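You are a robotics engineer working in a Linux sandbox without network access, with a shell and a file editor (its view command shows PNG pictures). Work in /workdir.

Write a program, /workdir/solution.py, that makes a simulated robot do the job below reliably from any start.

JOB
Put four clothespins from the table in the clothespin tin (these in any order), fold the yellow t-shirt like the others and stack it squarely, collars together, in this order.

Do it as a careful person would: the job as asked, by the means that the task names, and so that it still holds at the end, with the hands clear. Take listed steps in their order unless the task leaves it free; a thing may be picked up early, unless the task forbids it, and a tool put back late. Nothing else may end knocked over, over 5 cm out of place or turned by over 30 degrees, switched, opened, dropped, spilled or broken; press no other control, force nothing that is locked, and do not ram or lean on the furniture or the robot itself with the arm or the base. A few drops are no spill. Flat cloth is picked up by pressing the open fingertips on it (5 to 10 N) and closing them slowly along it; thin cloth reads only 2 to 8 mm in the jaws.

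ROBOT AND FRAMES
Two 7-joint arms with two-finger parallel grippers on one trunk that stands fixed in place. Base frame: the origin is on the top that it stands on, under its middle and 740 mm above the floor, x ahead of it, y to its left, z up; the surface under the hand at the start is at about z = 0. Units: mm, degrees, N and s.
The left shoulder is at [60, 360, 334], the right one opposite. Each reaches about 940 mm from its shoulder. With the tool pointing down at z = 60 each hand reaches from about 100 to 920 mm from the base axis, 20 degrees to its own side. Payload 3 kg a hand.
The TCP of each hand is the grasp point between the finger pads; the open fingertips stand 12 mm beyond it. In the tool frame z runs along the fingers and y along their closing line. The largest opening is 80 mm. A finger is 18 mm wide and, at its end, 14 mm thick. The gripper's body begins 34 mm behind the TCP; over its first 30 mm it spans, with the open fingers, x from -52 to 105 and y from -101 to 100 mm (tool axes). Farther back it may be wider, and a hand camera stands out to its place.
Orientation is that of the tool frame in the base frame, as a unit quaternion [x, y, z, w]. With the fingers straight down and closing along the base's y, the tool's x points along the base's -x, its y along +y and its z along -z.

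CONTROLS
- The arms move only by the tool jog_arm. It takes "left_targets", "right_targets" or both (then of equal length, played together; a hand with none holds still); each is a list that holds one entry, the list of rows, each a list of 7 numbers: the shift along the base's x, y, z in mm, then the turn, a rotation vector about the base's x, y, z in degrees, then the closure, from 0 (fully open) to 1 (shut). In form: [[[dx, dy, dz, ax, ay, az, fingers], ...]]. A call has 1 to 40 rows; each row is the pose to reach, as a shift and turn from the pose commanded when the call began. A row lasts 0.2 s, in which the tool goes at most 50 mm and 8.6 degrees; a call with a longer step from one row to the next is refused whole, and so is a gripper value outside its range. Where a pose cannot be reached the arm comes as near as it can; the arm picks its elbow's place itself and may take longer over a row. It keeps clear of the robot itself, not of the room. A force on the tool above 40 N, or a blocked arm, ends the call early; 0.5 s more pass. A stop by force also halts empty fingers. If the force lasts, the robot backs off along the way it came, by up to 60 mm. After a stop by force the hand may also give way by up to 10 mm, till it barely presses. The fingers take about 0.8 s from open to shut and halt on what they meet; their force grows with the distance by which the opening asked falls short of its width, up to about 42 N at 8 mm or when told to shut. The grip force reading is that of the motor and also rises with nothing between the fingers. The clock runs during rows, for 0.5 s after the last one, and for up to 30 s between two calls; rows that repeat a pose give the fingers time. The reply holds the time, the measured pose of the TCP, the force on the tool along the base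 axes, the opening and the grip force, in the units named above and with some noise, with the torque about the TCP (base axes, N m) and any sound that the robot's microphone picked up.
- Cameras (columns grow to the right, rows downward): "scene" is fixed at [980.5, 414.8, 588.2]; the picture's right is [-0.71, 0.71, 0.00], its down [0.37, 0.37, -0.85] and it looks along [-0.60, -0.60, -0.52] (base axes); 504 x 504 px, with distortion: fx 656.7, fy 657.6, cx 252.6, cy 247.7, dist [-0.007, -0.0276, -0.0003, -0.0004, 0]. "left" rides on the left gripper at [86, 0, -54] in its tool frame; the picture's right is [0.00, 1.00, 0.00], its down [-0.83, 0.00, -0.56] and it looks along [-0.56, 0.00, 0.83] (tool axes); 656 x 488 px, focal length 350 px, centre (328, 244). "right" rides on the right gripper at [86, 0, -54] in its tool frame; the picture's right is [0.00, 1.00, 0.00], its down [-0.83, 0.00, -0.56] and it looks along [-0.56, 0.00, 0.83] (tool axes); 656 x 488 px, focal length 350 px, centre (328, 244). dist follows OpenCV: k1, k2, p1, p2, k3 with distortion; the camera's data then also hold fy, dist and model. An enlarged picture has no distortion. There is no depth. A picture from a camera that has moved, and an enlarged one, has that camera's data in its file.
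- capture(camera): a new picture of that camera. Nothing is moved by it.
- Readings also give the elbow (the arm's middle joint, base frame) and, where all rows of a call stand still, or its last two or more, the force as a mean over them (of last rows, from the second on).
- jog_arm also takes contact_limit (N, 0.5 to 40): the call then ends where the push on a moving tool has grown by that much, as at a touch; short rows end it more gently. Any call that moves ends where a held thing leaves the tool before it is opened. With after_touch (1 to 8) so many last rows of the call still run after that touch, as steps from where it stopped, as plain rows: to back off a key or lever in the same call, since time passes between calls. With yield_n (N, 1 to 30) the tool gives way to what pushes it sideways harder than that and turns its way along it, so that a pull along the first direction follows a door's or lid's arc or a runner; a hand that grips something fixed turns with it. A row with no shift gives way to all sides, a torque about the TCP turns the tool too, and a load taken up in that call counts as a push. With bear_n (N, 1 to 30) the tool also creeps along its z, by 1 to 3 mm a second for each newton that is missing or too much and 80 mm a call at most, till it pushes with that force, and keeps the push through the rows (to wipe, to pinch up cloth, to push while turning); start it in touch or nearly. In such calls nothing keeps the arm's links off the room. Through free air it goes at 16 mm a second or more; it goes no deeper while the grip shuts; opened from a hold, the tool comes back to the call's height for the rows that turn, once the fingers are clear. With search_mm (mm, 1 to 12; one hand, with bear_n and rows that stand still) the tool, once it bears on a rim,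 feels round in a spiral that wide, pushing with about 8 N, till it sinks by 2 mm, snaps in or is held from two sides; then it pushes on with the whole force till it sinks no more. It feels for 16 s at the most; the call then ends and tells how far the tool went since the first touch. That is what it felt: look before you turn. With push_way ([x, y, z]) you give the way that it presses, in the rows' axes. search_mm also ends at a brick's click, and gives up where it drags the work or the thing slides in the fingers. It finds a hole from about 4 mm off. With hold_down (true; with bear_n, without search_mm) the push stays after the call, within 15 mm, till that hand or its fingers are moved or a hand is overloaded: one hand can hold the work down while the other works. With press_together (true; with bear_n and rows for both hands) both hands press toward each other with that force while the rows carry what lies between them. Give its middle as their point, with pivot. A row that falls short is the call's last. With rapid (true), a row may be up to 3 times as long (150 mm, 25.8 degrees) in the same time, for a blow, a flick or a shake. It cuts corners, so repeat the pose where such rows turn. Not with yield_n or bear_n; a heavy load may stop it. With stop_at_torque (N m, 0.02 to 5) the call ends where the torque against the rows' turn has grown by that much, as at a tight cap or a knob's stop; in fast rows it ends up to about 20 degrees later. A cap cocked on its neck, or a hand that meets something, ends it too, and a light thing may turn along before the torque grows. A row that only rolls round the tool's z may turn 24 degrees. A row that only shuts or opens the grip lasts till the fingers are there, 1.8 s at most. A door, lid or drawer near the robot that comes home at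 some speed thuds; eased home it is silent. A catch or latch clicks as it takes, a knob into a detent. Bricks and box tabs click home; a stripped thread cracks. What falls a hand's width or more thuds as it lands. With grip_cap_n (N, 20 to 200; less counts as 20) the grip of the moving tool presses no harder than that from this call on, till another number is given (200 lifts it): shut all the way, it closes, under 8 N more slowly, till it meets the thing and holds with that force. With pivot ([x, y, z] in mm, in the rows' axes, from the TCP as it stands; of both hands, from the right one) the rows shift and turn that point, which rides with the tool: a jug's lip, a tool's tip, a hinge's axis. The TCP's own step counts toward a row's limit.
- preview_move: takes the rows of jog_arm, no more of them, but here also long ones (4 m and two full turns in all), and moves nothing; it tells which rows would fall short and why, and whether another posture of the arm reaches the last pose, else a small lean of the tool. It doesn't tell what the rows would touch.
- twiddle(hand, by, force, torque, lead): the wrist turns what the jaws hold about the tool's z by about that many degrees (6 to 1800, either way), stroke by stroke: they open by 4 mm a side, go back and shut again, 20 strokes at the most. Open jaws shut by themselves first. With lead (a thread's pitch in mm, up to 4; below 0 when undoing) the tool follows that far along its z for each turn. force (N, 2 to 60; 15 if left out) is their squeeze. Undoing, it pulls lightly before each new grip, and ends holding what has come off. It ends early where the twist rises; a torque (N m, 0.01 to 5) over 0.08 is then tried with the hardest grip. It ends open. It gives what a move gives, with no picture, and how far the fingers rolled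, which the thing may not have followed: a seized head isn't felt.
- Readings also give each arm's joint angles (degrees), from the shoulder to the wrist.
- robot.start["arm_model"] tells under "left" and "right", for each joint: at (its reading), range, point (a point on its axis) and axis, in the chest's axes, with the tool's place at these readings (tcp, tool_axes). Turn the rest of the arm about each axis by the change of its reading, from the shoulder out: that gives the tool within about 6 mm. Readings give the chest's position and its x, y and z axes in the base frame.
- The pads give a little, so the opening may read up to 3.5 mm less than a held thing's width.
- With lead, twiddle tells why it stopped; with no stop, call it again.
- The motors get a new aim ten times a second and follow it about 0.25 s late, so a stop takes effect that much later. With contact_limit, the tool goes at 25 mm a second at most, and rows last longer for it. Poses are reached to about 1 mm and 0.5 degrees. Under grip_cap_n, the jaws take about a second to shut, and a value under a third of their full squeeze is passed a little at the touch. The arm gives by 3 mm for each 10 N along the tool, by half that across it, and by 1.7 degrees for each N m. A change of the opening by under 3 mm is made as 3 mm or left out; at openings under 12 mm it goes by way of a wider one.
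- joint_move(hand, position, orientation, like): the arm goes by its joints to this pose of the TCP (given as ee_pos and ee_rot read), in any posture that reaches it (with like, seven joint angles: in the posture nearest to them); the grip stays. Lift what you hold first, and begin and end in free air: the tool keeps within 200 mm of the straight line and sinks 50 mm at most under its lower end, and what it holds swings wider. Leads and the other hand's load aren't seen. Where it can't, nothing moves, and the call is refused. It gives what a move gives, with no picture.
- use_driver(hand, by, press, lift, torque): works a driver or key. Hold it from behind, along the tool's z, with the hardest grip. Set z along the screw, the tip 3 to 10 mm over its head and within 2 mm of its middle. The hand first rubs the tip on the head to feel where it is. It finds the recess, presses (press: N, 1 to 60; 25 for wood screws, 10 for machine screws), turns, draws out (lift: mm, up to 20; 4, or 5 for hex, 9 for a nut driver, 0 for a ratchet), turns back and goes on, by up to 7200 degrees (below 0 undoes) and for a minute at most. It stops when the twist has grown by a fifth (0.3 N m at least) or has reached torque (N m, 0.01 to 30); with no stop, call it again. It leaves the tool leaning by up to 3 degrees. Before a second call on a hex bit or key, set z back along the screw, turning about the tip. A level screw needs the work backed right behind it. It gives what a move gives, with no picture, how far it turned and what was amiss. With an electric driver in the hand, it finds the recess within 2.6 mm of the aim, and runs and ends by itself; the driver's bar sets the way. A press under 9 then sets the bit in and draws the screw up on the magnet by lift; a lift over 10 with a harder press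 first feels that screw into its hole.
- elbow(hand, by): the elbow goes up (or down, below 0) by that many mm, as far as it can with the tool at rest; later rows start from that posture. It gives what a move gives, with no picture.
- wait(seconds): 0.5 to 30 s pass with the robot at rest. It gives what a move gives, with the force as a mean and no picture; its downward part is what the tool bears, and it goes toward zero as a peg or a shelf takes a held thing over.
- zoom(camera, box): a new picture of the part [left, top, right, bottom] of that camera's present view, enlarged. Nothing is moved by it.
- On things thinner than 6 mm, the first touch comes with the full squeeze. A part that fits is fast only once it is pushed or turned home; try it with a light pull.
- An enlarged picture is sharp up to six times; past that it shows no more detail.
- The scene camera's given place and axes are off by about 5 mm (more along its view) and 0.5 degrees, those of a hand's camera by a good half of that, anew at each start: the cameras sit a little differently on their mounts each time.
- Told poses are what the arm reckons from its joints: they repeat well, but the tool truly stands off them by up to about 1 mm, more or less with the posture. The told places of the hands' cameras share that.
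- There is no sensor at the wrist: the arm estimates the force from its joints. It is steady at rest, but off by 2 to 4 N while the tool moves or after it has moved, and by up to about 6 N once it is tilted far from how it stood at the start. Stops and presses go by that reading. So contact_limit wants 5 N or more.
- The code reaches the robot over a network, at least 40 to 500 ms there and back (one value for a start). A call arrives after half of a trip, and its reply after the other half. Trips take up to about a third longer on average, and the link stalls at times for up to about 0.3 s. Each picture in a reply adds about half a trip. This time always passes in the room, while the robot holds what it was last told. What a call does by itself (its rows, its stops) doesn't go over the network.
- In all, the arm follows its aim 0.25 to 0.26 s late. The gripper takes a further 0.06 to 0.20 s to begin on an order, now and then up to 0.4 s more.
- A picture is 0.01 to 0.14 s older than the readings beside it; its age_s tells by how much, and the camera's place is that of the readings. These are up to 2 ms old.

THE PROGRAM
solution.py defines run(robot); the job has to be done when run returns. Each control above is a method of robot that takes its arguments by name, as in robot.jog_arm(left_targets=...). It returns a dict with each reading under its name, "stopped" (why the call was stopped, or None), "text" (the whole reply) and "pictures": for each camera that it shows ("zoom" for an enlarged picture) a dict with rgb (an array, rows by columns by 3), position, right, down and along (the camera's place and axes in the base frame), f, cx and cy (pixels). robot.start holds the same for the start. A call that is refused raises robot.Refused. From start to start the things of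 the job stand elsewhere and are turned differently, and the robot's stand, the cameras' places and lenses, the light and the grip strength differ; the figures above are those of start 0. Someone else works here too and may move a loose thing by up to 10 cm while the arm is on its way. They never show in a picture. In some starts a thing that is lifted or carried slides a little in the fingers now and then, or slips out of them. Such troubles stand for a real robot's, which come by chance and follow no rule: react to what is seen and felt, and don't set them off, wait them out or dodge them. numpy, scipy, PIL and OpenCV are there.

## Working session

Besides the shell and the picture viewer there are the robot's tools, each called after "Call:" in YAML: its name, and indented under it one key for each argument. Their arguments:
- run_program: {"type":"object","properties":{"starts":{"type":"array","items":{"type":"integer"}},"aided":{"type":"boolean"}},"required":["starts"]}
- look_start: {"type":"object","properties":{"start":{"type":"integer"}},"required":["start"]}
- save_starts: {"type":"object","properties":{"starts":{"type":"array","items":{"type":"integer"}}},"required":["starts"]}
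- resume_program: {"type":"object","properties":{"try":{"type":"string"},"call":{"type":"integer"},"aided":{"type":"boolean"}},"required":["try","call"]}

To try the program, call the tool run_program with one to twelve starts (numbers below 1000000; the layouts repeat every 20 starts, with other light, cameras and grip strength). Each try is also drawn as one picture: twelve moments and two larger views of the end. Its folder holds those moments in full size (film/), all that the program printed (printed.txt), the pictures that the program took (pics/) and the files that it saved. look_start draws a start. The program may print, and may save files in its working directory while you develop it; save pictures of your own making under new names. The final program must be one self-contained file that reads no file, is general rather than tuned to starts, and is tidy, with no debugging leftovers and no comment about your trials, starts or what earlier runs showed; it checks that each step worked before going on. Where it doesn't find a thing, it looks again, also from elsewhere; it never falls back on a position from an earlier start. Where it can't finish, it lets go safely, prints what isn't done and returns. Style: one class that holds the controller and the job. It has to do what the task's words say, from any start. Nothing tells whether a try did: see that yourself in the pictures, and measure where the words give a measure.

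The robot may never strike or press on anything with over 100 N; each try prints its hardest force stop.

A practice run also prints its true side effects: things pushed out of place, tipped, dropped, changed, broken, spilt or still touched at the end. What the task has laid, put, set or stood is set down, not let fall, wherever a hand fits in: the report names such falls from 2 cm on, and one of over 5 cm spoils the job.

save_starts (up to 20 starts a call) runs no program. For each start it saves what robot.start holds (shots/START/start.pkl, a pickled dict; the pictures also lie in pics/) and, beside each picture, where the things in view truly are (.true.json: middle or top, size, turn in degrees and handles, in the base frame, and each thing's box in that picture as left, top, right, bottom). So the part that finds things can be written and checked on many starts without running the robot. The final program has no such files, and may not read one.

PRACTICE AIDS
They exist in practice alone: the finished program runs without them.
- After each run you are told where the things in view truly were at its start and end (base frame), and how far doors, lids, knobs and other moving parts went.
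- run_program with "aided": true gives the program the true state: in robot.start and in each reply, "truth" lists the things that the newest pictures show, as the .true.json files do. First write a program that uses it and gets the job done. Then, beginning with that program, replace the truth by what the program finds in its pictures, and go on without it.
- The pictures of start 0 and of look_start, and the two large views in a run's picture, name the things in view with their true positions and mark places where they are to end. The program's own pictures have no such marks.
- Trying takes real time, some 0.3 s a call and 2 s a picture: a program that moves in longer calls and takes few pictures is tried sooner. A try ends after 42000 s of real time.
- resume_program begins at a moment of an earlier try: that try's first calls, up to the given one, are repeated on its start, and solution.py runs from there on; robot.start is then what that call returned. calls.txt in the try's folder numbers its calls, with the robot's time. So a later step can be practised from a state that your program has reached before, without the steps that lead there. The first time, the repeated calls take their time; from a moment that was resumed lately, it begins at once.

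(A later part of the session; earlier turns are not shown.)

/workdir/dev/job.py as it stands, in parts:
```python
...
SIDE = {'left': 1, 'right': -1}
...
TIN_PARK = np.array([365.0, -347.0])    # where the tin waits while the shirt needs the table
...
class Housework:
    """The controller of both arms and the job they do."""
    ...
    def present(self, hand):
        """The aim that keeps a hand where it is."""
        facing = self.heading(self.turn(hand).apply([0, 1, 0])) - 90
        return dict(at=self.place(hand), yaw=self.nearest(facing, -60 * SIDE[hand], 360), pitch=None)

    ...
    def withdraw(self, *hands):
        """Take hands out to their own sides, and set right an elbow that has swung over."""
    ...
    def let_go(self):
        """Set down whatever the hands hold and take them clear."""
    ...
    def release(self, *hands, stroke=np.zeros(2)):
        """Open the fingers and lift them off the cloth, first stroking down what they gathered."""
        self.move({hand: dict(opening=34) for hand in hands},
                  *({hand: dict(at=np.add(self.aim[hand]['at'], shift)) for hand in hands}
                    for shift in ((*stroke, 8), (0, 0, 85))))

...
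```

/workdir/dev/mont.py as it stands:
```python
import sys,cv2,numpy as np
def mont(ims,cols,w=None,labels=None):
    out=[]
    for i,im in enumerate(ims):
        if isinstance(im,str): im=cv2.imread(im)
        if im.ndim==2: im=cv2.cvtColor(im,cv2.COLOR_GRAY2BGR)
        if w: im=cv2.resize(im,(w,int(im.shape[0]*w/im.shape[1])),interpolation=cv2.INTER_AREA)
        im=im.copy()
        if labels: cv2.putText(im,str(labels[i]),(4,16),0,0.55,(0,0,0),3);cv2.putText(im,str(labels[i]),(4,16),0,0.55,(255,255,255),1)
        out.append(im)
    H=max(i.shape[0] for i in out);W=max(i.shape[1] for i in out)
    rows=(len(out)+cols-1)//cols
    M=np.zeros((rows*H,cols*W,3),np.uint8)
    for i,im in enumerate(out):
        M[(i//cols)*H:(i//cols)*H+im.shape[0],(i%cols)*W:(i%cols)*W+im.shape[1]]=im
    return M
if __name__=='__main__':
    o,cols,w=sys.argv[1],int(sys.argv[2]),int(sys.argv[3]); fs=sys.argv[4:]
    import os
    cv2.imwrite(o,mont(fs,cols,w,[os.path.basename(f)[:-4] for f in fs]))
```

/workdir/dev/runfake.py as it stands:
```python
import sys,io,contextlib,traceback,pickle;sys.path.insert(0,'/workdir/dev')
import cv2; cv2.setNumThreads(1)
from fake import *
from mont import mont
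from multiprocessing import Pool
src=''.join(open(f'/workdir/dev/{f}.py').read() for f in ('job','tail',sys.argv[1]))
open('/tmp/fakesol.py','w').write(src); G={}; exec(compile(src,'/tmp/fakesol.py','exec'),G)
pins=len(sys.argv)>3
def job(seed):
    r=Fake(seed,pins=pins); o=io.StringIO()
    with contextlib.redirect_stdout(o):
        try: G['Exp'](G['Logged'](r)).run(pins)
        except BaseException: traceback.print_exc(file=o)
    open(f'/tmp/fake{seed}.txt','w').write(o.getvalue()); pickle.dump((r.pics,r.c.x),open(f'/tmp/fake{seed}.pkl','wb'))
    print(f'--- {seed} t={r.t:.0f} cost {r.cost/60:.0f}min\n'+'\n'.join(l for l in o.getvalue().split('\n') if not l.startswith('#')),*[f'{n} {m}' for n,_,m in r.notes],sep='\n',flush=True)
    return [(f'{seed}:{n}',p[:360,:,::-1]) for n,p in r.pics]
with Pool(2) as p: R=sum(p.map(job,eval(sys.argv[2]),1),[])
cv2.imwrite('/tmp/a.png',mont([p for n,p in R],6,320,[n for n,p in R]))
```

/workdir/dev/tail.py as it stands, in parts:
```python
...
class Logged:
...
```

```bash
cd /workdir; export OMP_NUM_THREADS=1; (timeout 500 python3 dev/runfake.py exp10 "[2,3]" > /tmp/f10.txt 2>&1 &) ; timeout 500 python3 dev/runfake.py exp13 "[0,8]" pins > /tmp/f13.txt 2>&1; sleep 20; tail -30 /tmp/f10.txt; echo ------; tail -30 /tmp/f13.txt; cat dev/exp17.py
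```

```text
--- 2 t=129 cost 17min
SHIRT 3 t 4.6 up True rect [309.   4.] 182 [215. 181.] 0.93
NEAT True
PILE 5 [525. 510.] 171
PILE 12 [583.  11.] 182
SHIRT 15 t 47.9 up True rect [309.   4.] 182 [215. 181.] 0.93
NEAT True
DRAW 15 [309.   4.] 182 0 pile [583.  11.]
SHIRT 22 t 68.3 up True rect [589.  10.] 183 [215. 183.] 0.93
NEAT True
STACK True (array([ 6., -2.]), np.float64(-1.328102946281433))
SHIRT 24 t 69.6 up True rect [589.   9.] 182 [215. 183.] 0.93
PILE 24 [584.  11.] 181
SHIRT 33 t 101.0 up True rect [552. 241.] 194 [215. 185.] 0.92
PILE 33 [546. 241.] 193
SHIRT 40 t 126.6 up True rect [534. 506.] 173 [215. 184.] 0.92
PILE 40 [528. 508.] 172
END 129.3

------
--- 0 t=111 cost 13min
PIN 8 [ 654. -132.] 15 0.0 True
PIN 19 [ 638. -238.] -5 28.0 True
PIN 30 [ 636. -194.] 3 0.0 True
PIN 54 [ 468. -126.] 99 0.0 True
END 110.9

55 slack right -4 [ 358. -337.  125.] {'j6': 21, 'j7': 4, 'd': 211}
62 slack right -4 [ 358. -386.  125.] {'j6': 21, 'j7': -5, 'd': 211}
--- 8 t=113 cost 13min
PIN 8 [ 650. -222.] -5 0.0 True
PIN 19 [576. -94.] -17 0.0 True
PIN 30 [ 622. -160.] 3 0.0 True
PIN 54 [ 520. -226.] 91 0.0 True
END 112.5

18 tin right [470. -88.  52.]
19 tin right [470. -88.  52.]
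55 slack right -4 [ 358. -337.  125.] {'j6': 21, 'j7': 4, 'd': 211}
62 slack right -4 [ 358. -386.  125.] {'j6': 21, 'j7': -5, 'd': 211}


def run(robot):
    r = Logged(robot); h = Housework.__new__(Housework)
    h.robot = r; h.now = robot.start; h.errors = RuntimeError, robot.Refused
    print(robot.start['text']); print(robot.start.get('arm_model'))
    h.aim = {hand: dict(h.present(hand), opening=0.0, pitch=0) for hand in SIDE}
    print(h.aim)
    for d in ((0, 0, 85), (30, 0, 85), (60, 0, 85), (0, -30, 85), (0, 40, 85), (-46, 0, 8)):
        for hand in SIDE:
            print('PREVIEW', hand, d, robot.preview_move(**{hand + '_targets': [[[*d, 0, 0, 0, 1]]]})['text'])
    for f in (lambda: h.release(*SIDE, stroke=np.array([-46., 1.5])), h.let_go, h.let_go):
        try: f()
        except h.errors as e: print('ERR', e)
        print(h.now['text'])
```

```bash
cd /workdir; cat > dev/exp18.py <<'EOF'


def run(robot):
    r = Logged(robot); h = Housework.__new__(Housework)
    h.robot = r; h.now = robot.start; h.errors = RuntimeError, robot.Refused
    print(robot.start['text'])
    h.aim = {hand: dict(h.present(hand), opening=0.0, pitch=None) for hand in SIDE}
    h.symmetry = {hand: np.zeros(81) for hand in SIDE}
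    h.tin = TIN_PARK, 0
    h.tin_home = h.pile = h.pile_home = h.pile_under_shirt = None
    for f in (lambda: h.release(*SIDE, stroke=np.array([-46., 1.5])), lambda: h.withdraw(*SIDE), h.slide_on_pile, h.stacked):
        try: print('RESULT', f())
        except h.errors as e:
            print('ERR', e); h.let_go()
        print(h.now['text'][:900])
EOF
cat dev/job.py dev/tail.py dev/exp18.py > solution.py; cat dev/tail.py; ls; ls tries* 2>/dev/null | tail
```

```text
# ======================= development tail =======================
import time, sys
np.set_printoptions(precision=0, suppress=True, linewidth=220)


class Logged:
    def __init__(s, r, quiet=False):
        s.r = r; s.start = r.start; s.Refused = r.Refused; s.n = 0; s.truth = s.old = None; s.quiet = quiet; s.t0 = time.time()

    def __getattr__(s, name):
        def call(**kw):
            t = time.time(); out = getattr(s.r, name)(**kw); s.n += 1
            f = sys._getframe(1); who = []
            while f and len(who) < 2:
                if f.f_code.co_name not in ('jog', 'move', 'look', 'call', 'lower'): who.append(f.f_code.co_name)
                f = f.f_back
            line = f"#{s.n} {who[0]} {name} real{time.time()-t:.0f} "
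            for o in out.get('truth', []):
                if o['name'] == 'yellow t-shirt':
                    s.truth = o
                    if name == 'capture': line += f"own {np.array(o['own_corners']).astype(int).tolist()} neck {o['neck']} open {o['lies_open']} " + str({k: v for k, v in o.items() if k not in ('own_corners', 'neck', 'lies_open', 'name', 'box')}) if o != s.old else ''
                    s.old = o
            if 'clock' in out:
                hs = [h for h in SIDE if h + '_targets' in kw or kw.get('hand') == h]
                line += f"t={out['clock']} " + (f"{len(kw[hs[0]+'_targets'][0])}r " if name == 'jog_arm' else '') + str({k: v for k, v in kw.items() if 'targets' not in k} or '')
                for h in hs: line += f" {h[0].upper()}{np.array(out[h+'_ee_pos'])} w{out[h+'_grip_width']} F{np.array(out[h+'_wrist_force'])} j{np.array(out[h+'_joint angles'])}"
                line += ' ' + str(out['stopped'] or '') + ' ' + ' | '.join(l for l in out['text'].split('\n') if l and not l.startswith(('left_', 'right_', 'clock', 'chest', 'left joints', 'right joints')))[:400]
            if not s.quiet: print(line, flush=True)
            return out
        return call
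__pycache__
dev
pics
runs
shots
solution.py
start0
```

Call:
resume_program:
  try: "021_start190"
  call: 128

```text
start 190: the program ran to its end; ended at 356 s after 23 calls; force stops 0; side effects: pin tin was pushed out of place; tee pile was pushed out of place; picture: runs/023_start190/film.png
truly, at the start (base frame, mm): clothespin middle [638.0, -160.0, 8.0], turned -14.0 degrees; pin tin top [388.0, -138.0, 4.0], turned 64.0 degrees; clothespin middle [646.0, -63.0, 8.0], turned -12.0 degrees; clothespin middle [629.0, -228.0, 8.0], turned -13.0 degrees; clothespin middle [532.0, -125.0, 8.0], turned 77.0 degrees; yellow t-shirt middle [501.0, 173.0, 34.0], its own corners (two of the hem, then the upper outer ends) [[433.0, 173.0, 2.0], [489.0, 173.0, 1.0], [530.0, 79.0, 1.0], [442.0, 255.0, 5.0]], the middle of its top edge [592.0, 168.0, 2.0], 21% lying open; folded blue t-shirt middle [577.0, 472.0, 31.0], turned 101.0 degrees; folded green t-shirt middle [566.0, 460.0, 10.0], turned 99.0 degrees; clothespin tin middle [388.0, -138.0, 25.0], turned 64.0 degrees
truly, at the end (base frame, mm): clothespin middle [361.0, -358.0, 12.0], turned 1.0 degrees; pin tin top [364.0, -341.0, 4.0], turned 0.0 degrees; clothespin middle [363.0, -332.0, 12.0], turned -1.0 degrees; clothespin middle [364.0, -354.0, 28.0], turned -1.0 degrees; clothespin middle [359.0, -332.0, 28.0], turned 0.0 degrees; yellow t-shirt middle [560.0, 10.0, 55.0], its own corners (two of the hem, then the upper outer ends) [[485.0, -4.0, 50.0], [497.0, 48.0, 47.0], [508.0, -11.0, 72.0], [527.0, 58.0, 62.0]], the middle of its top edge [448.0, -1.0, 43.0], 28% lying open; clothespin tin middle [364.0, -341.0, 25.0], turned 0.0 degrees; folded blue t-shirt middle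 [556.0, 13.0, 31.0], turned 89.0 degrees; folded green t-shirt middle [545.0, 8.0, 10.0], turned 89.0 degrees
11r {'bear_n': 8} L[362.  88.  21.] w2.1 F[ 3. -1.  6.] j[ 19.  23.  15. 150. -37.   9. -23.] R[355. -56.  21.] w8.3 F[1. 2. 6.] j[ 41.  22.   3. 149.  -8.   8. -36.]  
#19 draw_on jog_arm real75 t=348.4 22r  L[653.  90.  68.] w2.1 F[-1. -2.  2.] j[  3.  42.  24. 102. -25.  41. -51.] R[650. -55.  68.] w7.8 F[-2.  2.  1.] j[ 26.  41.   2.  99.  -2.  40. -60.]  
#20 release jog_arm real25 t=350.6 4r  L[653.  91. 155.] w34.1 F[ 0. -0. -1.] j[ -4.  34.  32. 103. -23.  49. -52.] R[651. -54. 155.] w33.8 F[-0.  0.  1.] j[ 25.  32.   2. 100.  -2.  48. -61.]  
RESULT True
clock: 350.6
left_ee_pos: [653.2, 90.6, 155.2]
left_ee_rot: [0.713, 0.701, -0.001, 0.001]
left_wrist_force: [0.3, -0.1, -1.1]
left_torque: [0.04, -0.03, 0.0]
left_grip_width: 34.1
left_grip_force: 0.0
left_joint angles: [-3.8, 34.2, 31.6, 103.0, -22.8, 49.2, -52.5]
left_elbow: [298.0, 333.2, 556.1]
right_ee_pos: [651.3, -54.2, 154.9]
right_ee_rot: [-0.702, 0.713, -0.001, 0.001]
right_wrist_force: [-0.5, 0.1, 0.7]
right_torque: [0.1, -0.08, 0.01]
right_grip_width: 33.8
right_grip_force: 0.1
right_joint angles: [25.1, 32.0, 2.5, 100.2, -1.8, 47.7, -60.6]
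right_elbow: [272.9, -256.0, 558.1]
left joints allow a turn about the tool's z of: [170.0, 0.0]
right joints allow a turn about the tool's z of: [0.0, -170.0]
chest position: [0.1, -0.1, 334.0]
chest axes: [[1.0, 0.0, 0.0], [0.0, 1.0, 0.0], [0.0, 0.0, 1.0]]
#21 withdraw jog_arm real2 t=353.3 9r  L[480. 379. 270.] w34.1 F[ 0. -2. -0.] j[-26. -19.  23. 147.   9.  51. -70.] R[ 480. -380.  270.] w33.8 F[-1.  1. -0.] j[  8. -18. -10. 147.  -4.  50. -60.]  
#22 look_down jog_arm real2 t=355.5 8r  L[582.  70. 404.] w34.1 F[0. 1. 0.] j[-10.  22.  45.  83.  -7.  94.  36.]  
#23 look_down capture real1 
RESULT True
clock: 355.5
left_ee_pos: [581.7, 69.9, 404.2]
left_ee_rot: [-0.005, 0.99, 0.003, -0.139]
left_wrist_force: [0.4, 1.3, 0.2]
left_torque: [-0.23, 0.18, 0.06]
left_grip_width: 34.1
left_grip_force: 0.1
left_joint angles: [-9.8, 22.1, 45.4, 83.4, -6.6, 94.2, 36.0]
left_elbow: [240.0, 332.1, 605.2]
right_ee_pos: [480.1, -380.0, 270.1]
right_ee_rot: [-0.501, 0.865, -0.001, 0.001]
right_wrist_force: [-2.0, 0.9, 0.3]
right_torque: [-0.02, -0.39, -0.1]
right_grip_width: 33.8
right_grip_force: 0.0
right_joint angles: [7.6, -17.5, -10.3, 147.2, -4.0, 50.1, -59.8]
right_elbow: [44.0, -376.9, 659.9]
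left joints allow a turn about the tool's z of: [270.0, -90.0]
chest position: [0.1, -0.1, 334.0]
chest axes: [[1.0, 0.0, 0.0], [0.0, 1.0, 0.0], [0.0, 0.0, 1.0]]
```

```bash
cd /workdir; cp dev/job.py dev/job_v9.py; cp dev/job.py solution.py
```

```text
(no output)
```

Call:
run_program:
  starts: [200,202,204,206,208,210,213,214,215,217,219,230]

```text
start 200: the program ran to its end; ended at 720 s after 295 calls; force stops 0; side effects: none; picture: runs/024_start200/film.png
truly, at the start (base frame, mm): clothespin middle [655.0, -132.0, 8.0], turned 17.0 degrees; clothespin middle [638.0, -238.0, 8.0], turned -6.0 degrees; clothespin middle [636.0, -195.0, 8.0], turned 4.0 degrees; clothespin middle [468.0, -126.0, 8.0], turned 98.0 degrees; yellow t-shirt middle [491.0, 170.0, 34.0], its own corners (two of the hem, then the upper outer ends) [[499.0, 208.0, 2.0], [512.0, 151.0, 2.0], [503.0, 71.0, 1.0], [435.0, 207.0, 1.0]], the middle of its top edge [492.0, 132.0, 54.0], 18% lying open; clothespin tin middle [392.0, -165.0, 25.0], turned 89.0 degrees; folded blue t-shirt middle [486.0, 478.0, 31.0], turned 67.0 degrees; folded green t-shirt middle [477.0, 474.0, 10.0], turned 65.0 degrees
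truly, at the end (base frame, mm): clothespin middle [408.0, -167.0, 12.0], turned 87.0 degrees; pin tin top [397.0, -167.0, 4.0], turned 89.0 degrees; clothespin middle [392.0, -169.0, 12.0], turned 87.0 degrees; clothespin middle [408.0, -168.0, 28.0], turned 89.0 degrees; clothespin middle [372.0, -170.0, 12.0], turned 91.0 degrees; yellow t-shirt middle [497.0, 478.0, 55.0], its own corners (two of the hem, then the upper outer ends) [[428.0, 497.0, 52.0], [433.0, 532.0, 53.0], [456.0, 438.0, 64.0], [474.0, 450.0, 57.0]], the middle of its top edge [392.0, 521.0, 43.0], 28% lying open; folded blue t-shirt middle [486.0, 482.0, 31.0], turned 67.0 degrees; folded green t-shirt middle [474.0, 478.0, 10.0], turned 66.0 degrees; clothespin tin middle [397.0, -167.0, 25.0], turned 89.0 degrees
The shirt does not lie as it should; folding it anew.

start 202: the program ran to its end; ended at 533 s after 205 calls; force stops 0; side effects: none; picture: runs/024_start202/film.png
truly, at the start (base frame, mm): clothespin middle [658.0, -242.0, 8.0], turned 9.0 degrees; pin tin top [401.0, -220.0, 4.0], turned 86.0 degrees; clothespin middle [523.0, -186.0, 8.0], turned 61.0 degrees; clothespin middle [641.0, -173.0, 8.0], turned 1.0 degrees; clothespin middle [608.0, -95.0, 8.0], turned 0.0 degrees; yellow t-shirt middle [501.0, 173.0, 34.0], its own corners (two of the hem, then the upper outer ends) [[433.0, 173.0, 2.0], [489.0, 173.0, 1.0], [530.0, 79.0, 1.0], [442.0, 255.0, 5.0]], the middle of its top edge [592.0, 168.0, 2.0], 21% lying open; clothespin tin middle [401.0, -220.0, 25.0], turned 86.0 degrees; folded blue t-shirt middle [558.0, 450.0, 31.0], turned 104.0 degrees; folded green t-shirt middle [548.0, 438.0, 10.0], turned 101.0 degrees
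truly, at the end (base frame, mm): clothespin middle [411.0, -220.0, 12.0], turned 87.0 degrees; pin tin top [402.0, -221.0, 4.0], turned 87.0 degrees; clothespin middle [389.0, -218.0, 12.0], turned 86.0 degrees; clothespin middle [409.0, -219.0, 28.0], turned 87.0 degrees; clothespin middle [392.0, -218.0, 28.0], turned 86.0 degrees; yellow t-shirt middle [566.0, 452.0, 54.0], its own corners (two of the hem, then the upper outer ends) [[506.0, 425.0, 49.0], [500.0, 448.0, 50.0], [528.0, 417.0, 64.0], [508.0, 481.0, 59.0]], the middle of its top edge [446.0, 419.0, 43.0], 29% lying open; folded blue t-shirt middle [556.0, 452.0, 31.0], turned 100.0 degrees; folded green t-shirt middle [544.0, 442.0, 10.0], turned 101.0 degrees; clothespin tin middle [402.0, -221.0, 25.0], turned 87.0 degrees

start 204: the program ran to its end; ended at 438 s after 178 calls; force stops 0; side effects: none; picture: runs/024_start204/film.png
truly, at the start (base frame, mm): clothespin middle [620.0, -245.0, 8.0], turned 26.0 degrees; pin tin top [390.0, -227.0, 4.0], turned 85.0 degrees; clothespin middle [661.0, -169.0, 8.0], turned -2.0 degrees; clothespin middle [480.0, -146.0, 8.0], turned 99.0 degrees; clothespin middle [574.0, -99.0, 8.0], turned -24.0 degrees; yellow t-shirt middle [489.0, 167.0, 34.0], its own corners (two of the hem, then the upper outer ends) [[558.0, 167.0, 2.0], [501.0, 167.0, 1.0], [460.0, 260.0, 1.0], [548.0, 85.0, 5.0]], the middle of its top edge [398.0, 172.0, 2.0], 21% lying open; clothespin tin middle [390.0, -227.0, 25.0], turned 85.0 degrees
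truly, at the end (base frame, mm): clothespin middle [403.0, -230.0, 12.0], turned 82.0 degrees; pin tin top [394.0, -231.0, 4.0], turned 84.0 degrees; clothespin middle [385.0, -227.0, 12.0], turned 82.0 degrees; clothespin middle [405.0, -229.0, 28.0], turned 82.0 degrees; clothespin middle [385.0, -226.0, 28.0], turned 87.0 degrees; yellow t-shirt middle [569.0, 575.0, 55.0], its own corners (two of the hem, then the upper outer ends) [[474.0, 588.0, 52.0], [493.0, 652.0, 52.0], [529.0, 569.0, 62.0], [533.0, 611.0, 50.0]], the middle of its top edge [474.0, 621.0, 49.0], 27% lying open; clothespin tin middle [394.0, -231.0, 25.0], turned 84.0 degrees; folded blue t-shirt middle [560.0, 576.0, 31.0], turned 66.0 degrees; folded green t-shirt middle [548.0, 572.0, 10.0], turned 65.0 degrees

start 206: the program ran to its end; ended at 472 s after 180 calls; force stops 0; side effects: none; picture: runs/024_start206/film.png
truly, at the start (base frame, mm): clothespin middle [644.0, -181.0, 8.0], turned 5.0 degrees; clothespin middle [505.0, -170.0, 8.0], turned 85.0 degrees; clothespin middle [559.0, -60.0, 8.0], turned -15.0 degrees; clothespin middle [663.0, -228.0, 8.0], turned -5.0 degrees; yellow t-shirt middle [501.0, 173.0, 34.0], its own corners (two of the hem, then the upper outer ends) [[432.0, 173.0, 2.0], [489.0, 173.0, 1.0], [530.0, 79.0, 1.0], [442.0, 255.0, 5.0]], the middle of its top edge [592.0, 168.0, 2.0], 21% lying open; clothespin tin middle [385.0, -235.0, 25.0], turned 122.0 degrees
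truly, at the end (base frame, mm): clothespin middle [399.0, -230.0, 12.0], turned 123.0 degrees; pin tin top [390.0, -234.0, 4.0], turned 122.0 degrees; clothespin middle [384.0, -237.0, 12.0], turned 123.0 degrees; clothespin middle [402.0, -231.0, 28.0], turned 123.0 degrees; clothespin middle [389.0, -240.0, 28.0], turned 123.0 degrees; yellow t-shirt middle [527.0, 542.0, 54.0], its own corners (two of the hem, then the upper outer ends) [[469.0, 506.0, 50.0], [455.0, 538.0, 51.0], [502.0, 475.0, 65.0], [484.0, 559.0, 53.0]], the middle of its top edge [421.0, 471.0, 42.0], 30% lying open; folded blue t-shirt middle [517.0, 537.0, 31.0], turned 118.0 degrees; folded green t-shirt middle [509.0, 530.0, 10.0], turned 118.0 degrees; clothespin tin middle [390.0, -234.0, 25.0], turned 122.0 degrees

start 208: the program ran to its end; ended at 465 s after 190 calls; force stops 0; side effects: none; picture: runs/024_start208/film.png
truly, at the start (base frame, mm): clothespin middle [650.0, -222.0, 8.0], turned -4.0 degrees; pin tin top [446.0, -151.0, 4.0], turned 93.0 degrees; clothespin middle [520.0, -226.0, 8.0], turned 89.0 degrees; clothespin middle [575.0, -95.0, 8.0], turned -16.0 degrees; clothespin middle [621.0, -161.0, 8.0], turned 1.0 degrees; yellow t-shirt middle [491.0, 170.0, 34.0], its own corners (two of the hem, then the upper outer ends) [[499.0, 208.0, 2.0], [512.0, 151.0, 2.0], [503.0, 71.0, 1.0], [435.0, 207.0, 1.0]], the middle of its top edge [492.0, 132.0, 54.0], 18% lying open; clothespin tin middle [446.0, -151.0, 25.0], turned 93.0 degrees
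truly, at the end (base frame, mm): clothespin middle [462.0, -154.0, 12.0], turned 94.0 degrees; pin tin top [450.0, -152.0, 4.0], turned 93.0 degrees; clothespin middle [444.0, -158.0, 12.0], turned 93.0 degrees; clothespin middle [461.0, -154.0, 28.0], turned 92.0 degrees; clothespin middle [427.0, -152.0, 12.0], turned 93.0 degrees; yellow t-shirt middle [557.0, 577.0, 55.0], its own corners (two of the hem, then the upper outer ends) [[464.0, 583.0, 51.0], [503.0, 628.0, 56.0], [514.0, 639.0, 68.0], [559.0, 577.0, 50.0]], the middle of its top edge [451.0, 592.0, 43.0], 27% lying open; folded blue t-shirt middle [552.0, 578.0, 31.0], turned 70.0 degrees; folded green t-shirt middle [539.0, 576.0, 10.0], turned 69.0 degrees; clothespin tin middle [450.0, -152.0, 25.0], turned 93.0 degrees

start 210: the program ran to its end; ended at 287 s after 137 calls; force stops 1, the hardest at 40 N; side effects: none; picture: runs/024_start210/film.png
truly, at the start (base frame, mm): clothespin middle [638.0, -160.0, 8.0], turned -14.0 degrees; pin tin top [388.0, -138.0, 4.0], turned 64.0 degrees; clothespin middle [646.0, -63.0, 8.0], turned -12.0 degrees; clothespin middle [629.0, -228.0, 8.0], turned -13.0 degrees; clothespin middle [532.0, -125.0, 8.0], turned 77.0 degrees; yellow t-shirt middle [501.0, 173.0, 34.0], its own corners (two of the hem, then the upper outer ends) [[433.0, 173.0, 2.0], [489.0, 173.0, 1.0], [530.0, 79.0, 1.0], [442.0, 255.0, 5.0]], the middle of its top edge [592.0, 168.0, 2.0], 21% lying open; clothespin tin middle [388.0, -138.0, 25.0], turned 64.0 degrees; folded blue t-shirt middle [577.0, 472.0, 31.0], turned 101.0 degrees; folded green t-shirt middle [566.0, 460.0, 10.0], turned 99.0 degrees
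truly, at the end (base frame, mm): clothespin middle [399.0, -143.0, 12.0], turned 65.0 degrees; pin tin top [389.0, -141.0, 4.0], turned 65.0 degrees; clothespin middle [381.0, -135.0, 12.0], turned 65.0 degrees; clothespin middle [399.0, -143.0, 28.0], turned 66.0 degrees; clothespin middle [380.0, -137.0, 28.0], turned 66.0 degrees; yellow t-shirt middle [473.0, 46.0, 9.0], its own corners (two of the hem, then the upper outer ends) [[258.0, 6.0, 23.0], [277.0, 34.0, 13.0], [606.0, 95.0, 5.0], [588.0, 99.0, 28.0]], the middle of its top edge [667.0, 57.0, 5.0], 50% lying open; folded blue t-shirt middle [577.0, 472.0, 31.0], turned 101.0 degrees; folded green t-shirt middle [566.0, 460.0, 10.0], turned 99.0 degrees; clothespin tin middle [389.0, -141.0, 25.0], turned 65.0 degrees
Folding the shirt: a move fell short: None
Not done: folding and stacking the shirt (a move fell short: None).
The hands could not be taken clear (a move fell short: None).
Not done: putting the tin back (a move fell short: stopped in row 5 (left hand): the force on the tool passed its limit at 40 N (the readings are from after the stop); the commanded pose is now the measured one).

start 213: the program ran to its end; ended at 276 s after 131 calls; force stops 0; side effects: none; picture: runs/024_start213/film.png
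truly, at the start (base frame, mm): clothespin middle [531.0, -223.0, 8.0], turned 98.0 degrees; pin tin top [439.0, -245.0, 4.0], turned 94.0 degrees; clothespin middle [623.0, -217.0, 8.0], turned -4.0 degrees; clothespin middle [655.0, -177.0, 8.0], turned 2.0 degrees; clothespin middle [555.0, -65.0, 8.0], turned 1.0 degrees; yellow t-shirt middle [489.0, 167.0, 34.0], its own corners (two of the hem, then the upper outer ends) [[558.0, 167.0, 2.0], [501.0, 167.0, 1.0], [460.0, 261.0, 1.0], [548.0, 85.0, 5.0]], the middle of its top edge [398.0, 172.0, 2.0], 21% lying open; clothespin tin middle [439.0, -245.0, 25.0], turned 94.0 degrees; folded blue t-shirt middle [489.0, 522.0, 31.0], turned 63.0 degrees; folded green t-shirt middle [480.0, 518.0, 10.0], turned 61.0 degrees
truly, at the end (base frame, mm): clothespin middle [451.0, -246.0, 12.0], turned 95.0 degrees; pin tin top [440.0, -249.0, 4.0], turned 95.0 degrees; clothespin middle [432.0, -248.0, 12.0], turned 96.0 degrees; clothespin middle [453.0, -248.0, 28.0], turned 95.0 degrees; clothespin middle [434.0, -267.0, 28.0], turned 91.0 degrees; yellow t-shirt middle [477.0, -2.0, 5.0], its own corners (two of the hem, then the upper outer ends) [[271.0, -151.0, 13.0], [252.0, 30.0, 20.0], [545.0, 77.0, 23.0], [605.0, -198.0, 5.0]], the middle of its top edge [668.0, 46.0, 2.0], 75% lying open; folded blue t-shirt middle [489.0, 522.0, 31.0], turned 63.0 degrees; clothespin tin middle [440.0, -249.0, 25.0], turned 95.0 degrees; folded green t-shirt middle [480.0, 518.0, 10.0], turned 61.0 degrees
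Clothespins: a move fell short: stopped in row 8 (right hand): the held thing left the tool; the commanded pose is now the measured one
Folding the shirt: a move fell short: None
Not done: folding and stacking the shirt (a move fell short: None).
The hands could not be taken clear (a move fell short: None).

start 214: the program ran to its end; ended at 456 s after 170 calls; force stops 0; side effects: none; picture: runs/024_start214/film.png
truly, at the start (base frame, mm): clothespin middle [631.0, -244.0, 8.0], turned -12.0 degrees; clothespin middle [648.0, -56.0, 8.0], turned 32.0 degrees; clothespin middle [637.0, -180.0, 8.0], turned -13.0 degrees; clothespin middle [538.0, -138.0, 8.0], turned 81.0 degrees; yellow t-shirt middle [489.0, 167.0, 34.0], its own corners (two of the hem, then the upper outer ends) [[558.0, 167.0, 2.0], [501.0, 167.0, 1.0], [460.0, 261.0, 1.0], [548.0, 85.0, 5.0]], the middle of its top edge [398.0, 172.0, 2.0], 21% lying open; clothespin tin middle [427.0, -202.0, 25.0], turned 70.0 degrees
truly, at the end (base frame, mm): clothespin middle [447.0, -214.0, 12.0], turned 68.0 degrees; pin tin top [432.0, -204.0, 4.0], turned 70.0 degrees; clothespin middle [423.0, -204.0, 12.0], turned 70.0 degrees; clothespin middle [438.0, -208.0, 28.0], turned 71.0 degrees; clothespin middle [421.0, -204.0, 28.0], turned 71.0 degrees; yellow t-shirt middle [514.0, 512.0, 54.0], its own corners (two of the hem, then the upper outer ends) [[432.0, 505.0, 54.0], [439.0, 544.0, 54.0], [482.0, 507.0, 56.0], [502.0, 477.0, 50.0]], the middle of its top edge [407.0, 526.0, 43.0], 28% lying open; folded blue t-shirt middle [510.0, 516.0, 31.0], turned 78.0 degrees; folded green t-shirt middle [499.0, 518.0, 10.0], turned 78.0 degrees; clothespin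 tin middle [432.0, -204.0, 25.0], turned 70.0 degrees

start 215: the program ran to its end; ended at 449 s after 185 calls; force stops 0; side effects: none; picture: runs/024_start215/film.png
truly, at the start (base frame, mm): clothespin middle [632.0, -214.0, 8.0], turned 3.0 degrees; pin tin top [396.0, -218.0, 4.0], turned 57.0 degrees; clothespin middle [533.0, -179.0, 8.0], turned 93.0 degrees; clothespin middle [631.0, -152.0, 8.0], turned 3.0 degrees; clothespin middle [548.0, -82.0, 8.0], turned 2.0 degrees; yellow t-shirt middle [499.0, 170.0, 34.0], its own corners (two of the hem, then the upper outer ends) [[491.0, 132.0, 2.0], [478.0, 189.0, 2.0], [487.0, 269.0, 1.0], [555.0, 133.0, 1.0]], the middle of its top edge [498.0, 208.0, 54.0], 18% lying open; clothespin tin middle [396.0, -218.0, 25.0], turned 57.0 degrees
truly, at the end (base frame, mm): clothespin middle [402.0, -223.0, 12.0], turned 54.0 degrees; pin tin top [394.0, -216.0, 4.0], turned 56.0 degrees; clothespin middle [386.0, -211.0, 12.0], turned 55.0 degrees; clothespin middle [399.0, -220.0, 28.0], turned 57.0 degrees; clothespin middle [383.0, -214.0, 28.0], turned 57.0 degrees; yellow t-shirt middle [542.0, 554.0, 55.0], its own corners (two of the hem, then the upper outer ends) [[468.0, 542.0, 52.0], [475.0, 580.0, 55.0], [527.0, 565.0, 51.0], [542.0, 521.0, 52.0]], the middle of its top edge [430.0, 579.0, 43.0], 27% lying open; folded blue t-shirt middle [537.0, 553.0, 31.0], turned 84.0 degrees; clothespin tin middle [394.0, -216.0, 25.0], turned 56.0 degrees; folded green t-shirt middle [524.0, 555.0, 10.0], turned 83.0 degrees

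start 217: the program ran to its end; ended at 385 s after 175 calls; force stops 0; side effects: none; picture: runs/024_start217/film.png
truly, at the start (base frame, mm): clothespin middle [572.0, -53.0, 8.0], turned 18.0 degrees; clothespin middle [507.0, -207.0, 8.0], turned 71.0 degrees; clothespin middle [646.0, -218.0, 8.0], turned 6.0 degrees; clothespin middle [624.0, -154.0, 8.0], turned -6.0 degrees; yellow t-shirt middle [499.0, 170.0, 34.0], its own corners (two of the hem, then the upper outer ends) [[491.0, 132.0, 2.0], [478.0, 189.0, 2.0], [487.0, 269.0, 1.0], [555.0, 133.0, 1.0]], the middle of its top edge [498.0, 208.0, 54.0], 18% lying open; clothespin tin middle [404.0, -249.0, 25.0], turned 107.0 degrees
truly, at the end (base frame, mm): clothespin middle [412.0, -244.0, 12.0], turned 107.0 degrees; pin tin top [403.0, -248.0, 4.0], turned 107.0 degrees; clothespin middle [394.0, -252.0, 12.0], turned 107.0 degrees; clothespin middle [413.0, -249.0, 28.0], turned 108.0 degrees; clothespin middle [394.0, -251.0, 28.0], turned 107.0 degrees; yellow t-shirt middle [493.0, 20.0, 9.0], its own corners (two of the hem, then the upper outer ends) [[270.0, 10.0, 18.0], [279.0, 33.0, 30.0], [618.0, 14.0, 13.0], [584.0, 63.0, 23.0]], the middle of its top edge [685.0, 20.0, 2.0], 47% lying open; clothespin tin middle [403.0, -248.0, 25.0], turned 107.0 degrees; folded blue t-shirt middle [585.0, 539.0, 31.0], turned 97.0 degrees; folded green t-shirt middle [573.0, 530.0, 10.0], turned 94.0 degrees
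Spreading the shirt: that part of the shirt is out of reach
Spreading the shirt: that part of the shirt is out of reach
Spreading the shirt: that part of the shirt is out of reach
Spreading the shirt: that part of the shirt is out of reach
Folding the shirt: a move fell short: None
Not done: folding and stacking the shirt (a move fell short: None).
The hands could not be taken clear (a move fell short: None).

start 219: the program ran to its end; ended at 327 s after 134 calls; force stops 0; side effects: none; picture: runs/024_start219/film.png
truly, at the start (base frame, mm): clothespin middle [647.0, -70.0, 8.0], turned 9.0 degrees; pin tin top [420.0, -228.0, 4.0], turned 86.0 degrees; clothespin middle [631.0, -166.0, 8.0], turned 3.0 degrees; clothespin middle [662.0, -223.0, 8.0], turned 4.0 degrees; clothespin middle [513.0, -185.0, 8.0], turned 79.0 degrees; yellow t-shirt middle [491.0, 170.0, 34.0], its own corners (two of the hem, then the upper outer ends) [[499.0, 208.0, 2.0], [512.0, 151.0, 2.0], [503.0, 71.0, 1.0], [435.0, 207.0, 1.0]], the middle of its top edge [492.0, 132.0, 54.0], 18% lying open; clothespin tin middle [420.0, -228.0, 25.0], turned 86.0 degrees
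truly, at the end (base frame, mm): clothespin middle [432.0, -231.0, 12.0], turned 85.0 degrees; pin tin top [423.0, -229.0, 4.0], turned 85.0 degrees; clothespin middle [414.0, -230.0, 12.0], turned 84.0 degrees; clothespin middle [432.0, -230.0, 28.0], turned 84.0 degrees; clothespin middle [415.0, -228.0, 28.0], turned 85.0 degrees; yellow t-shirt middle [474.0, 2.0, 7.0], its own corners (two of the hem, then the upper outer ends) [[267.0, -156.0, 17.0], [294.0, 47.0, 16.0], [597.0, 54.0, 37.0], [578.0, -146.0, 21.0]], the middle of its top edge [658.0, 60.0, 2.0], 71% lying open; folded blue t-shirt middle [487.0, 453.0, 31.0], turned 78.0 degrees; folded green t-shirt middle [477.0, 454.0, 10.0], turned 75.0 degrees; clothespin tin middle [423.0, -229.0, 25.0], turned 85.0 degrees
Folding the shirt: a move fell short: None
Not done: folding and stacking the shirt (a move fell short: None).
The hands could not be taken clear (a move fell short: None).

start 230: the program ran to its end; ended at 305 s after 129 calls; force stops 0; side effects: none; picture: runs/024_start230/film.png
truly, at the start (base frame, mm): clothespin middle [638.0, -160.0, 8.0], turned -14.0 degrees; pin tin top [388.0, -138.0, 4.0], turned 64.0 degrees; clothespin middle [646.0, -63.0, 8.0], turned -12.0 degrees; clothespin middle [629.0, -228.0, 8.0], turned -13.0 degrees; clothespin middle [532.0, -125.0, 8.0], turned 77.0 degrees; yellow t-shirt middle [501.0, 173.0, 34.0], its own corners (two of the hem, then the upper outer ends) [[433.0, 173.0, 2.0], [489.0, 173.0, 1.0], [530.0, 79.0, 1.0], [442.0, 255.0, 5.0]], the middle of its top edge [592.0, 168.0, 2.0], 21% lying open; clothespin tin middle [388.0, -138.0, 25.0], turned 64.0 degrees; folded blue t-shirt middle [577.0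, 472.0, 31.0], turned 101.0 degrees; folded green t-shirt middle [566.0, 460.0, 10.0], turned 99.0 degrees
truly, at the end (base frame, mm): clothespin middle [399.0, -144.0, 12.0], turned 66.0 degrees; pin tin top [390.0, -139.0, 4.0], turned 65.0 degrees; clothespin middle [381.0, -136.0, 12.0], turned 64.0 degrees; clothespin middle [397.0, -144.0, 28.0], turned 64.0 degrees; clothespin middle [382.0, -138.0, 28.0], turned 64.0 degrees; yellow t-shirt middle [464.0, 0.0, 7.0], its own corners (two of the hem, then the upper outer ends) [[284.0, -149.0, 15.0], [273.0, 39.0, 8.0], [546.0, -4.0, 23.0], [572.0, -147.0, 15.0]], the middle of its top edge [662.0, 19.0, 2.0], 63% lying open; folded blue t-shirt middle [577.0, 472.0, 31.0], turned 101.0 degrees; folded green t-shirt middle [566.0, 460.0, 10.0], turned 99.0 degrees; clothespin tin middle [390.0, -139.0, 25.0], turned 65.0 degrees
Folding the shirt: a move fell short: None
Not done: folding and stacking the shirt (a move fell short: None).
The hands could not be taken clear (a move fell short: None).
Not done: putting the tin back (a move fell short: None).
```

```bash
cd /workdir; cp dev/job_v8.py solution.py; for s in 213 219; do echo == $s; tail -14 runs/024_start$s/calls.txt | cut -c1-700; done; ls runs/024_start213
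```

```text
== 213
118 250.8 s jog_arm
119 251.8 s jog_arm
120 252.8 s jog_arm
121 253.7 s jog_arm
122 256.8 s jog_arm
123 257.0 s capture
124 258.9 s jog_arm
125 260.7 s jog_arm
126 262.1 s jog_arm
127 266.4 s jog_arm
128 270.2 s jog_arm
129 270.4 s capture
130 273.3 s jog_arm
131 275.6 s joint_move
== 219
121 300.7 s jog_arm
122 301.8 s jog_arm
123 302.9 s jog_arm
124 303.9 s jog_arm
125 307.4 s jog_arm
126 307.8 s capture
127 309.6 s jog_arm
128 311.5 s jog_arm
129 313.0 s jog_arm
130 317.1 s jog_arm
131 320.6 s jog_arm
132 321.0 s capture
133 324.1 s jog_arm
134 326.5 s joint_move
calls.txt
film
film.png
pics
printed.txt
solution.py
```

View /workdir/runs/024_start213/film.png

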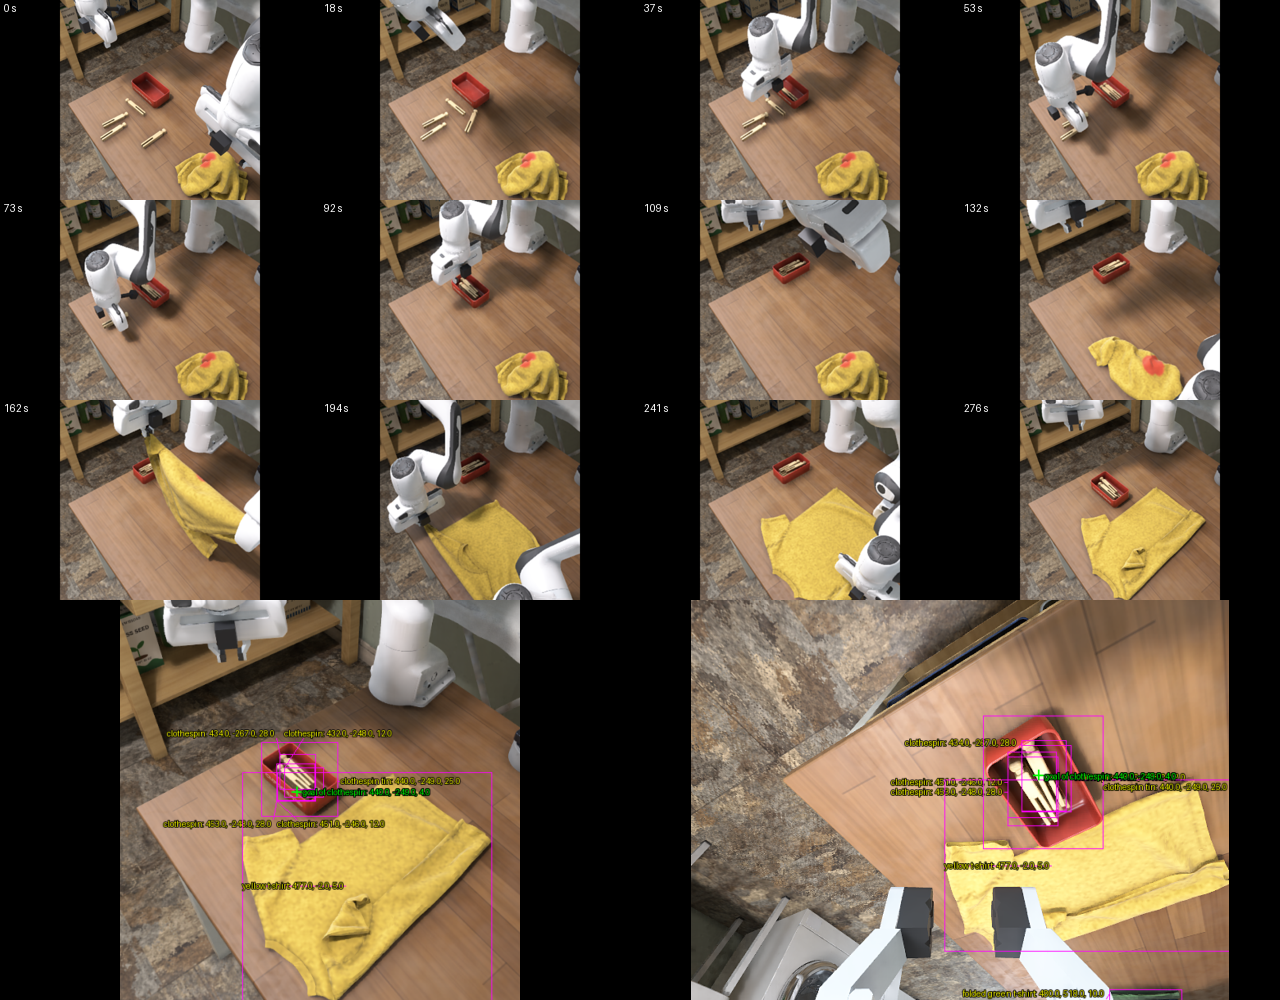

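```bash
cd /workdir; for s in 213 230 219 210 217; do echo == $s; tail -36 runs/024_start$s/calls.txt | cut -c1-100 | tr '\n' ';'; echo; done; ls runs/024_start213/pics | tail; ls runs/024_start213/film; cat dev/runfake.py | head -80
```

```text
== 213
96 196.2 s jog_arm;97 199.2 s jog_arm;98 201.0 s joint_move;99 203.5 s jog_arm;100 203.8 s capture;101 209.7 s jog_arm;102 211.2 s jog_arm;103 213.5 s jog_arm;104 216.4 s jog_arm;105 218.4 s jog_arm;106 224.1 s jog_arm;107 226.9 s jog_arm;108 229.6 s jog_arm;109 231.4 s joint_move;110 234.2 s jog_arm;111 234.5 s capture;112 241.0 s jog_arm;113 242.0 s jog_arm;114 244.6 s jog_arm;115 247.0 s jog_arm;116 248.9 s jog_arm;117 249.9 s jog_arm;118 250.8 s jog_arm;119 251.8 s jog_arm;120 252.8 s jog_arm;121 253.7 s jog_arm;122 256.8 s jog_arm;123 257.0 s capture;124 258.9 s jog_arm;125 260.7 s jog_arm;126 262.1 s jog_arm;127 266.4 s jog_arm;128 270.2 s jog_arm;129 270.4 s capture;130 273.3 s jog_arm;131 275.6 s joint_move;
== 230
94 211.8 s jog_arm;95 214.8 s jog_arm;96 220.1 s jog_arm;97 222.1 s jog_arm;98 225.9 s jog_arm;99 228.7 s jog_arm;100 229.1 s capture;101 234.4 s jog_arm;102 238.7 s jog_arm;103 241.2 s jog_arm;104 245.4 s jog_arm;105 247.5 s jog_arm;106 253.4 s jog_arm;107 257.0 s jog_arm;108 260.4 s jog_arm;109 263.1 s jog_arm;110 263.5 s capture;111 269.7 s jog_arm;112 272.1 s jog_arm;113 274.6 s jog_arm;114 276.7 s jog_arm;115 278.0 s jog_arm;116 279.1 s jog_arm;117 280.2 s jog_arm;118 281.3 s jog_arm;119 282.4 s jog_arm;120 286.4 s jog_arm;121 286.8 s capture;122 288.7 s jog_arm;123 290.6 s jog_arm;124 292.4 s jog_arm;125 296.1 s jog_arm;126 298.6 s jog_arm;127 299.8 s jog_arm;128 302.7 s jog_arm;129 304.8 s joint_move;
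== 219
99 231.6 s jog_arm;100 237.5 s jog_arm;101 244.8 s jog_arm;102 248.4 s jog_arm;103 250.4 s joint_move;104 253.1 s jog_arm;105 253.5 s capture;106 258.7 s jog_arm;107 263.4 s jog_arm;108 265.9 s jog_arm;109 269.9 s jog_arm;110 275.6 s jog_arm;111 277.7 s jog_arm;112 280.5 s jog_arm;113 283.1 s jog_arm;114 283.5 s capture;115 290.0 s jog_arm;116 291.1 s jog_arm;117 293.6 s jog_arm;118 296.1 s jog_arm;119 298.3 s jog_arm;120 299.7 s jog_arm;121 300.7 s jog_arm;122 301.8 s jog_arm;123 302.9 s jog_arm;124 303.9 s jog_arm;125 307.4 s jog_arm;126 307.8 s capture;127 309.6 s jog_arm;128 311.5 s jog_arm;129 313.0 s jog_arm;130 317.1 s jog_arm;131 320.6 s jog_arm;132 321.0 s capture;133 324.1 s jog_arm;134 326.5 s joint_move;
== 210
102 204.7 s jog_arm;103 209.1 s jog_arm;104 211.8 s jog_arm;105 215.7 s jog_arm;106 221.0 s jog_arm;107 223.9 s jog_arm;108 226.4 s jog_arm;109 230.9 s joint_move;110 234.0 s jog_arm;111 234.1 s capture;112 240.3 s jog_arm;113 242.5 s jog_arm;114 244.8 s jog_arm;115 246.5 s jog_arm;116 249.8 s jog_arm;117 252.2 s jog_arm;118 252.2 s capture;119 257.3 s jog_arm;120 260.0 s jog_arm;121 262.9 s jog_arm;122 264.7 s jog_arm;123 265.6 s jog_arm;124 266.4 s jog_arm;125 267.1 s jog_arm;126 267.9 s jog_arm;127 268.6 s jog_arm;128 272.7 s jog_arm;129 272.7 s capture;130 274.1 s jog_arm;131 275.7 s jog_arm;132 276.9 s jog_arm;133 280.2 s jog_arm;134 281.6 s jog_arm;135 282.3 s jog_arm;136 285.2 s jog_arm;137 287.2 s joint_move;
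== 217
140 292.0 s jog_arm;141 294.8 s jog_arm;142 297.6 s jog_arm;143 303.0 s jog_arm;144 305.4 s jog_arm;145 308.6 s jog_arm;146 311.0 s joint_move;147 313.5 s jog_arm;148 313.6 s capture;149 320.0 s jog_arm;150 322.2 s jog_arm;151 324.4 s jog_arm;152 326.3 s jog_arm;153 329.5 s jog_arm;154 332.1 s jog_arm;155 332.2 s capture;156 337.0 s jog_arm;157 339.7 s jog_arm;158 343.6 s jog_arm;159 349.8 s jog_arm;160 350.8 s jog_arm;161 351.6 s jog_arm;162 352.4 s jog_arm;163 355.1 s jog_arm;164 355.9 s jog_arm;165 360.0 s jog_arm;166 360.1 s capture;167 361.8 s jog_arm;168 363.4 s jog_arm;169 364.4 s jog_arm;170 368.8 s jog_arm;171 373.4 s jog_arm;172 373.5 s capture;173 377.3 s jog_arm;174 380.1 s joint_move;175 384.5 s joint_move;
114_left.json
114_left.png
127_left.json
127_left.png
140_left.json
140_left.png
154_right.json
154_right.png
160_right.json
160_right.png
00_0s.png
01_18s.png
02_37s.png
03_53s.png
04_73s.png
05_92s.png
06_109s.png
07_132s.png
08_162s.png
09_194s.png
10_241s.png
11_276s.png
import sys,io,contextlib,traceback,pickle;sys.path.insert(0,'/workdir/dev')
import cv2; cv2.setNumThreads(1)
from fake import *
from mont import mont
from multiprocessing import Pool
src=''.join(open(f'/workdir/dev/{f}.py').read() for f in ('job','tail',sys.argv[1]))
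open('/tmp/fakesol.py','w').write(src); G={}; exec(compile(src,'/tmp/fakesol.py','exec'),G)
pins=len(sys.argv)>3
def job(seed):
    r=Fake(seed,pins=pins); o=io.StringIO()
    with contextlib.redirect_stdout(o):
        try: G['Exp'](G['Logged'](r)).run(pins)
        except BaseException: traceback.print_exc(file=o)
    open(f'/tmp/fake{seed}.txt','w').write(o.getvalue()); pickle.dump((r.pics,r.c.x),open(f'/tmp/fake{seed}.pkl','wb'))
    print(f'--- {seed} t={r.t:.0f} cost {r.cost/60:.0f}min\n'+'\n'.join(l for l in o.getvalue().split('\n') if not l.startswith('#')),*[f'{n} {m}' for n,_,m in r.notes],sep='\n',flush=True)
    return [(f'{seed}:{n}',p[:360,:,::-1]) for n,p in r.pics]
with Pool(2) as p: R=sum(p.map(job,eval(sys.argv[2]),1),[])
cv2.imwrite('/tmp/a.png',mont([p for n,p in R],6,320,[n for n,p in R]))
```

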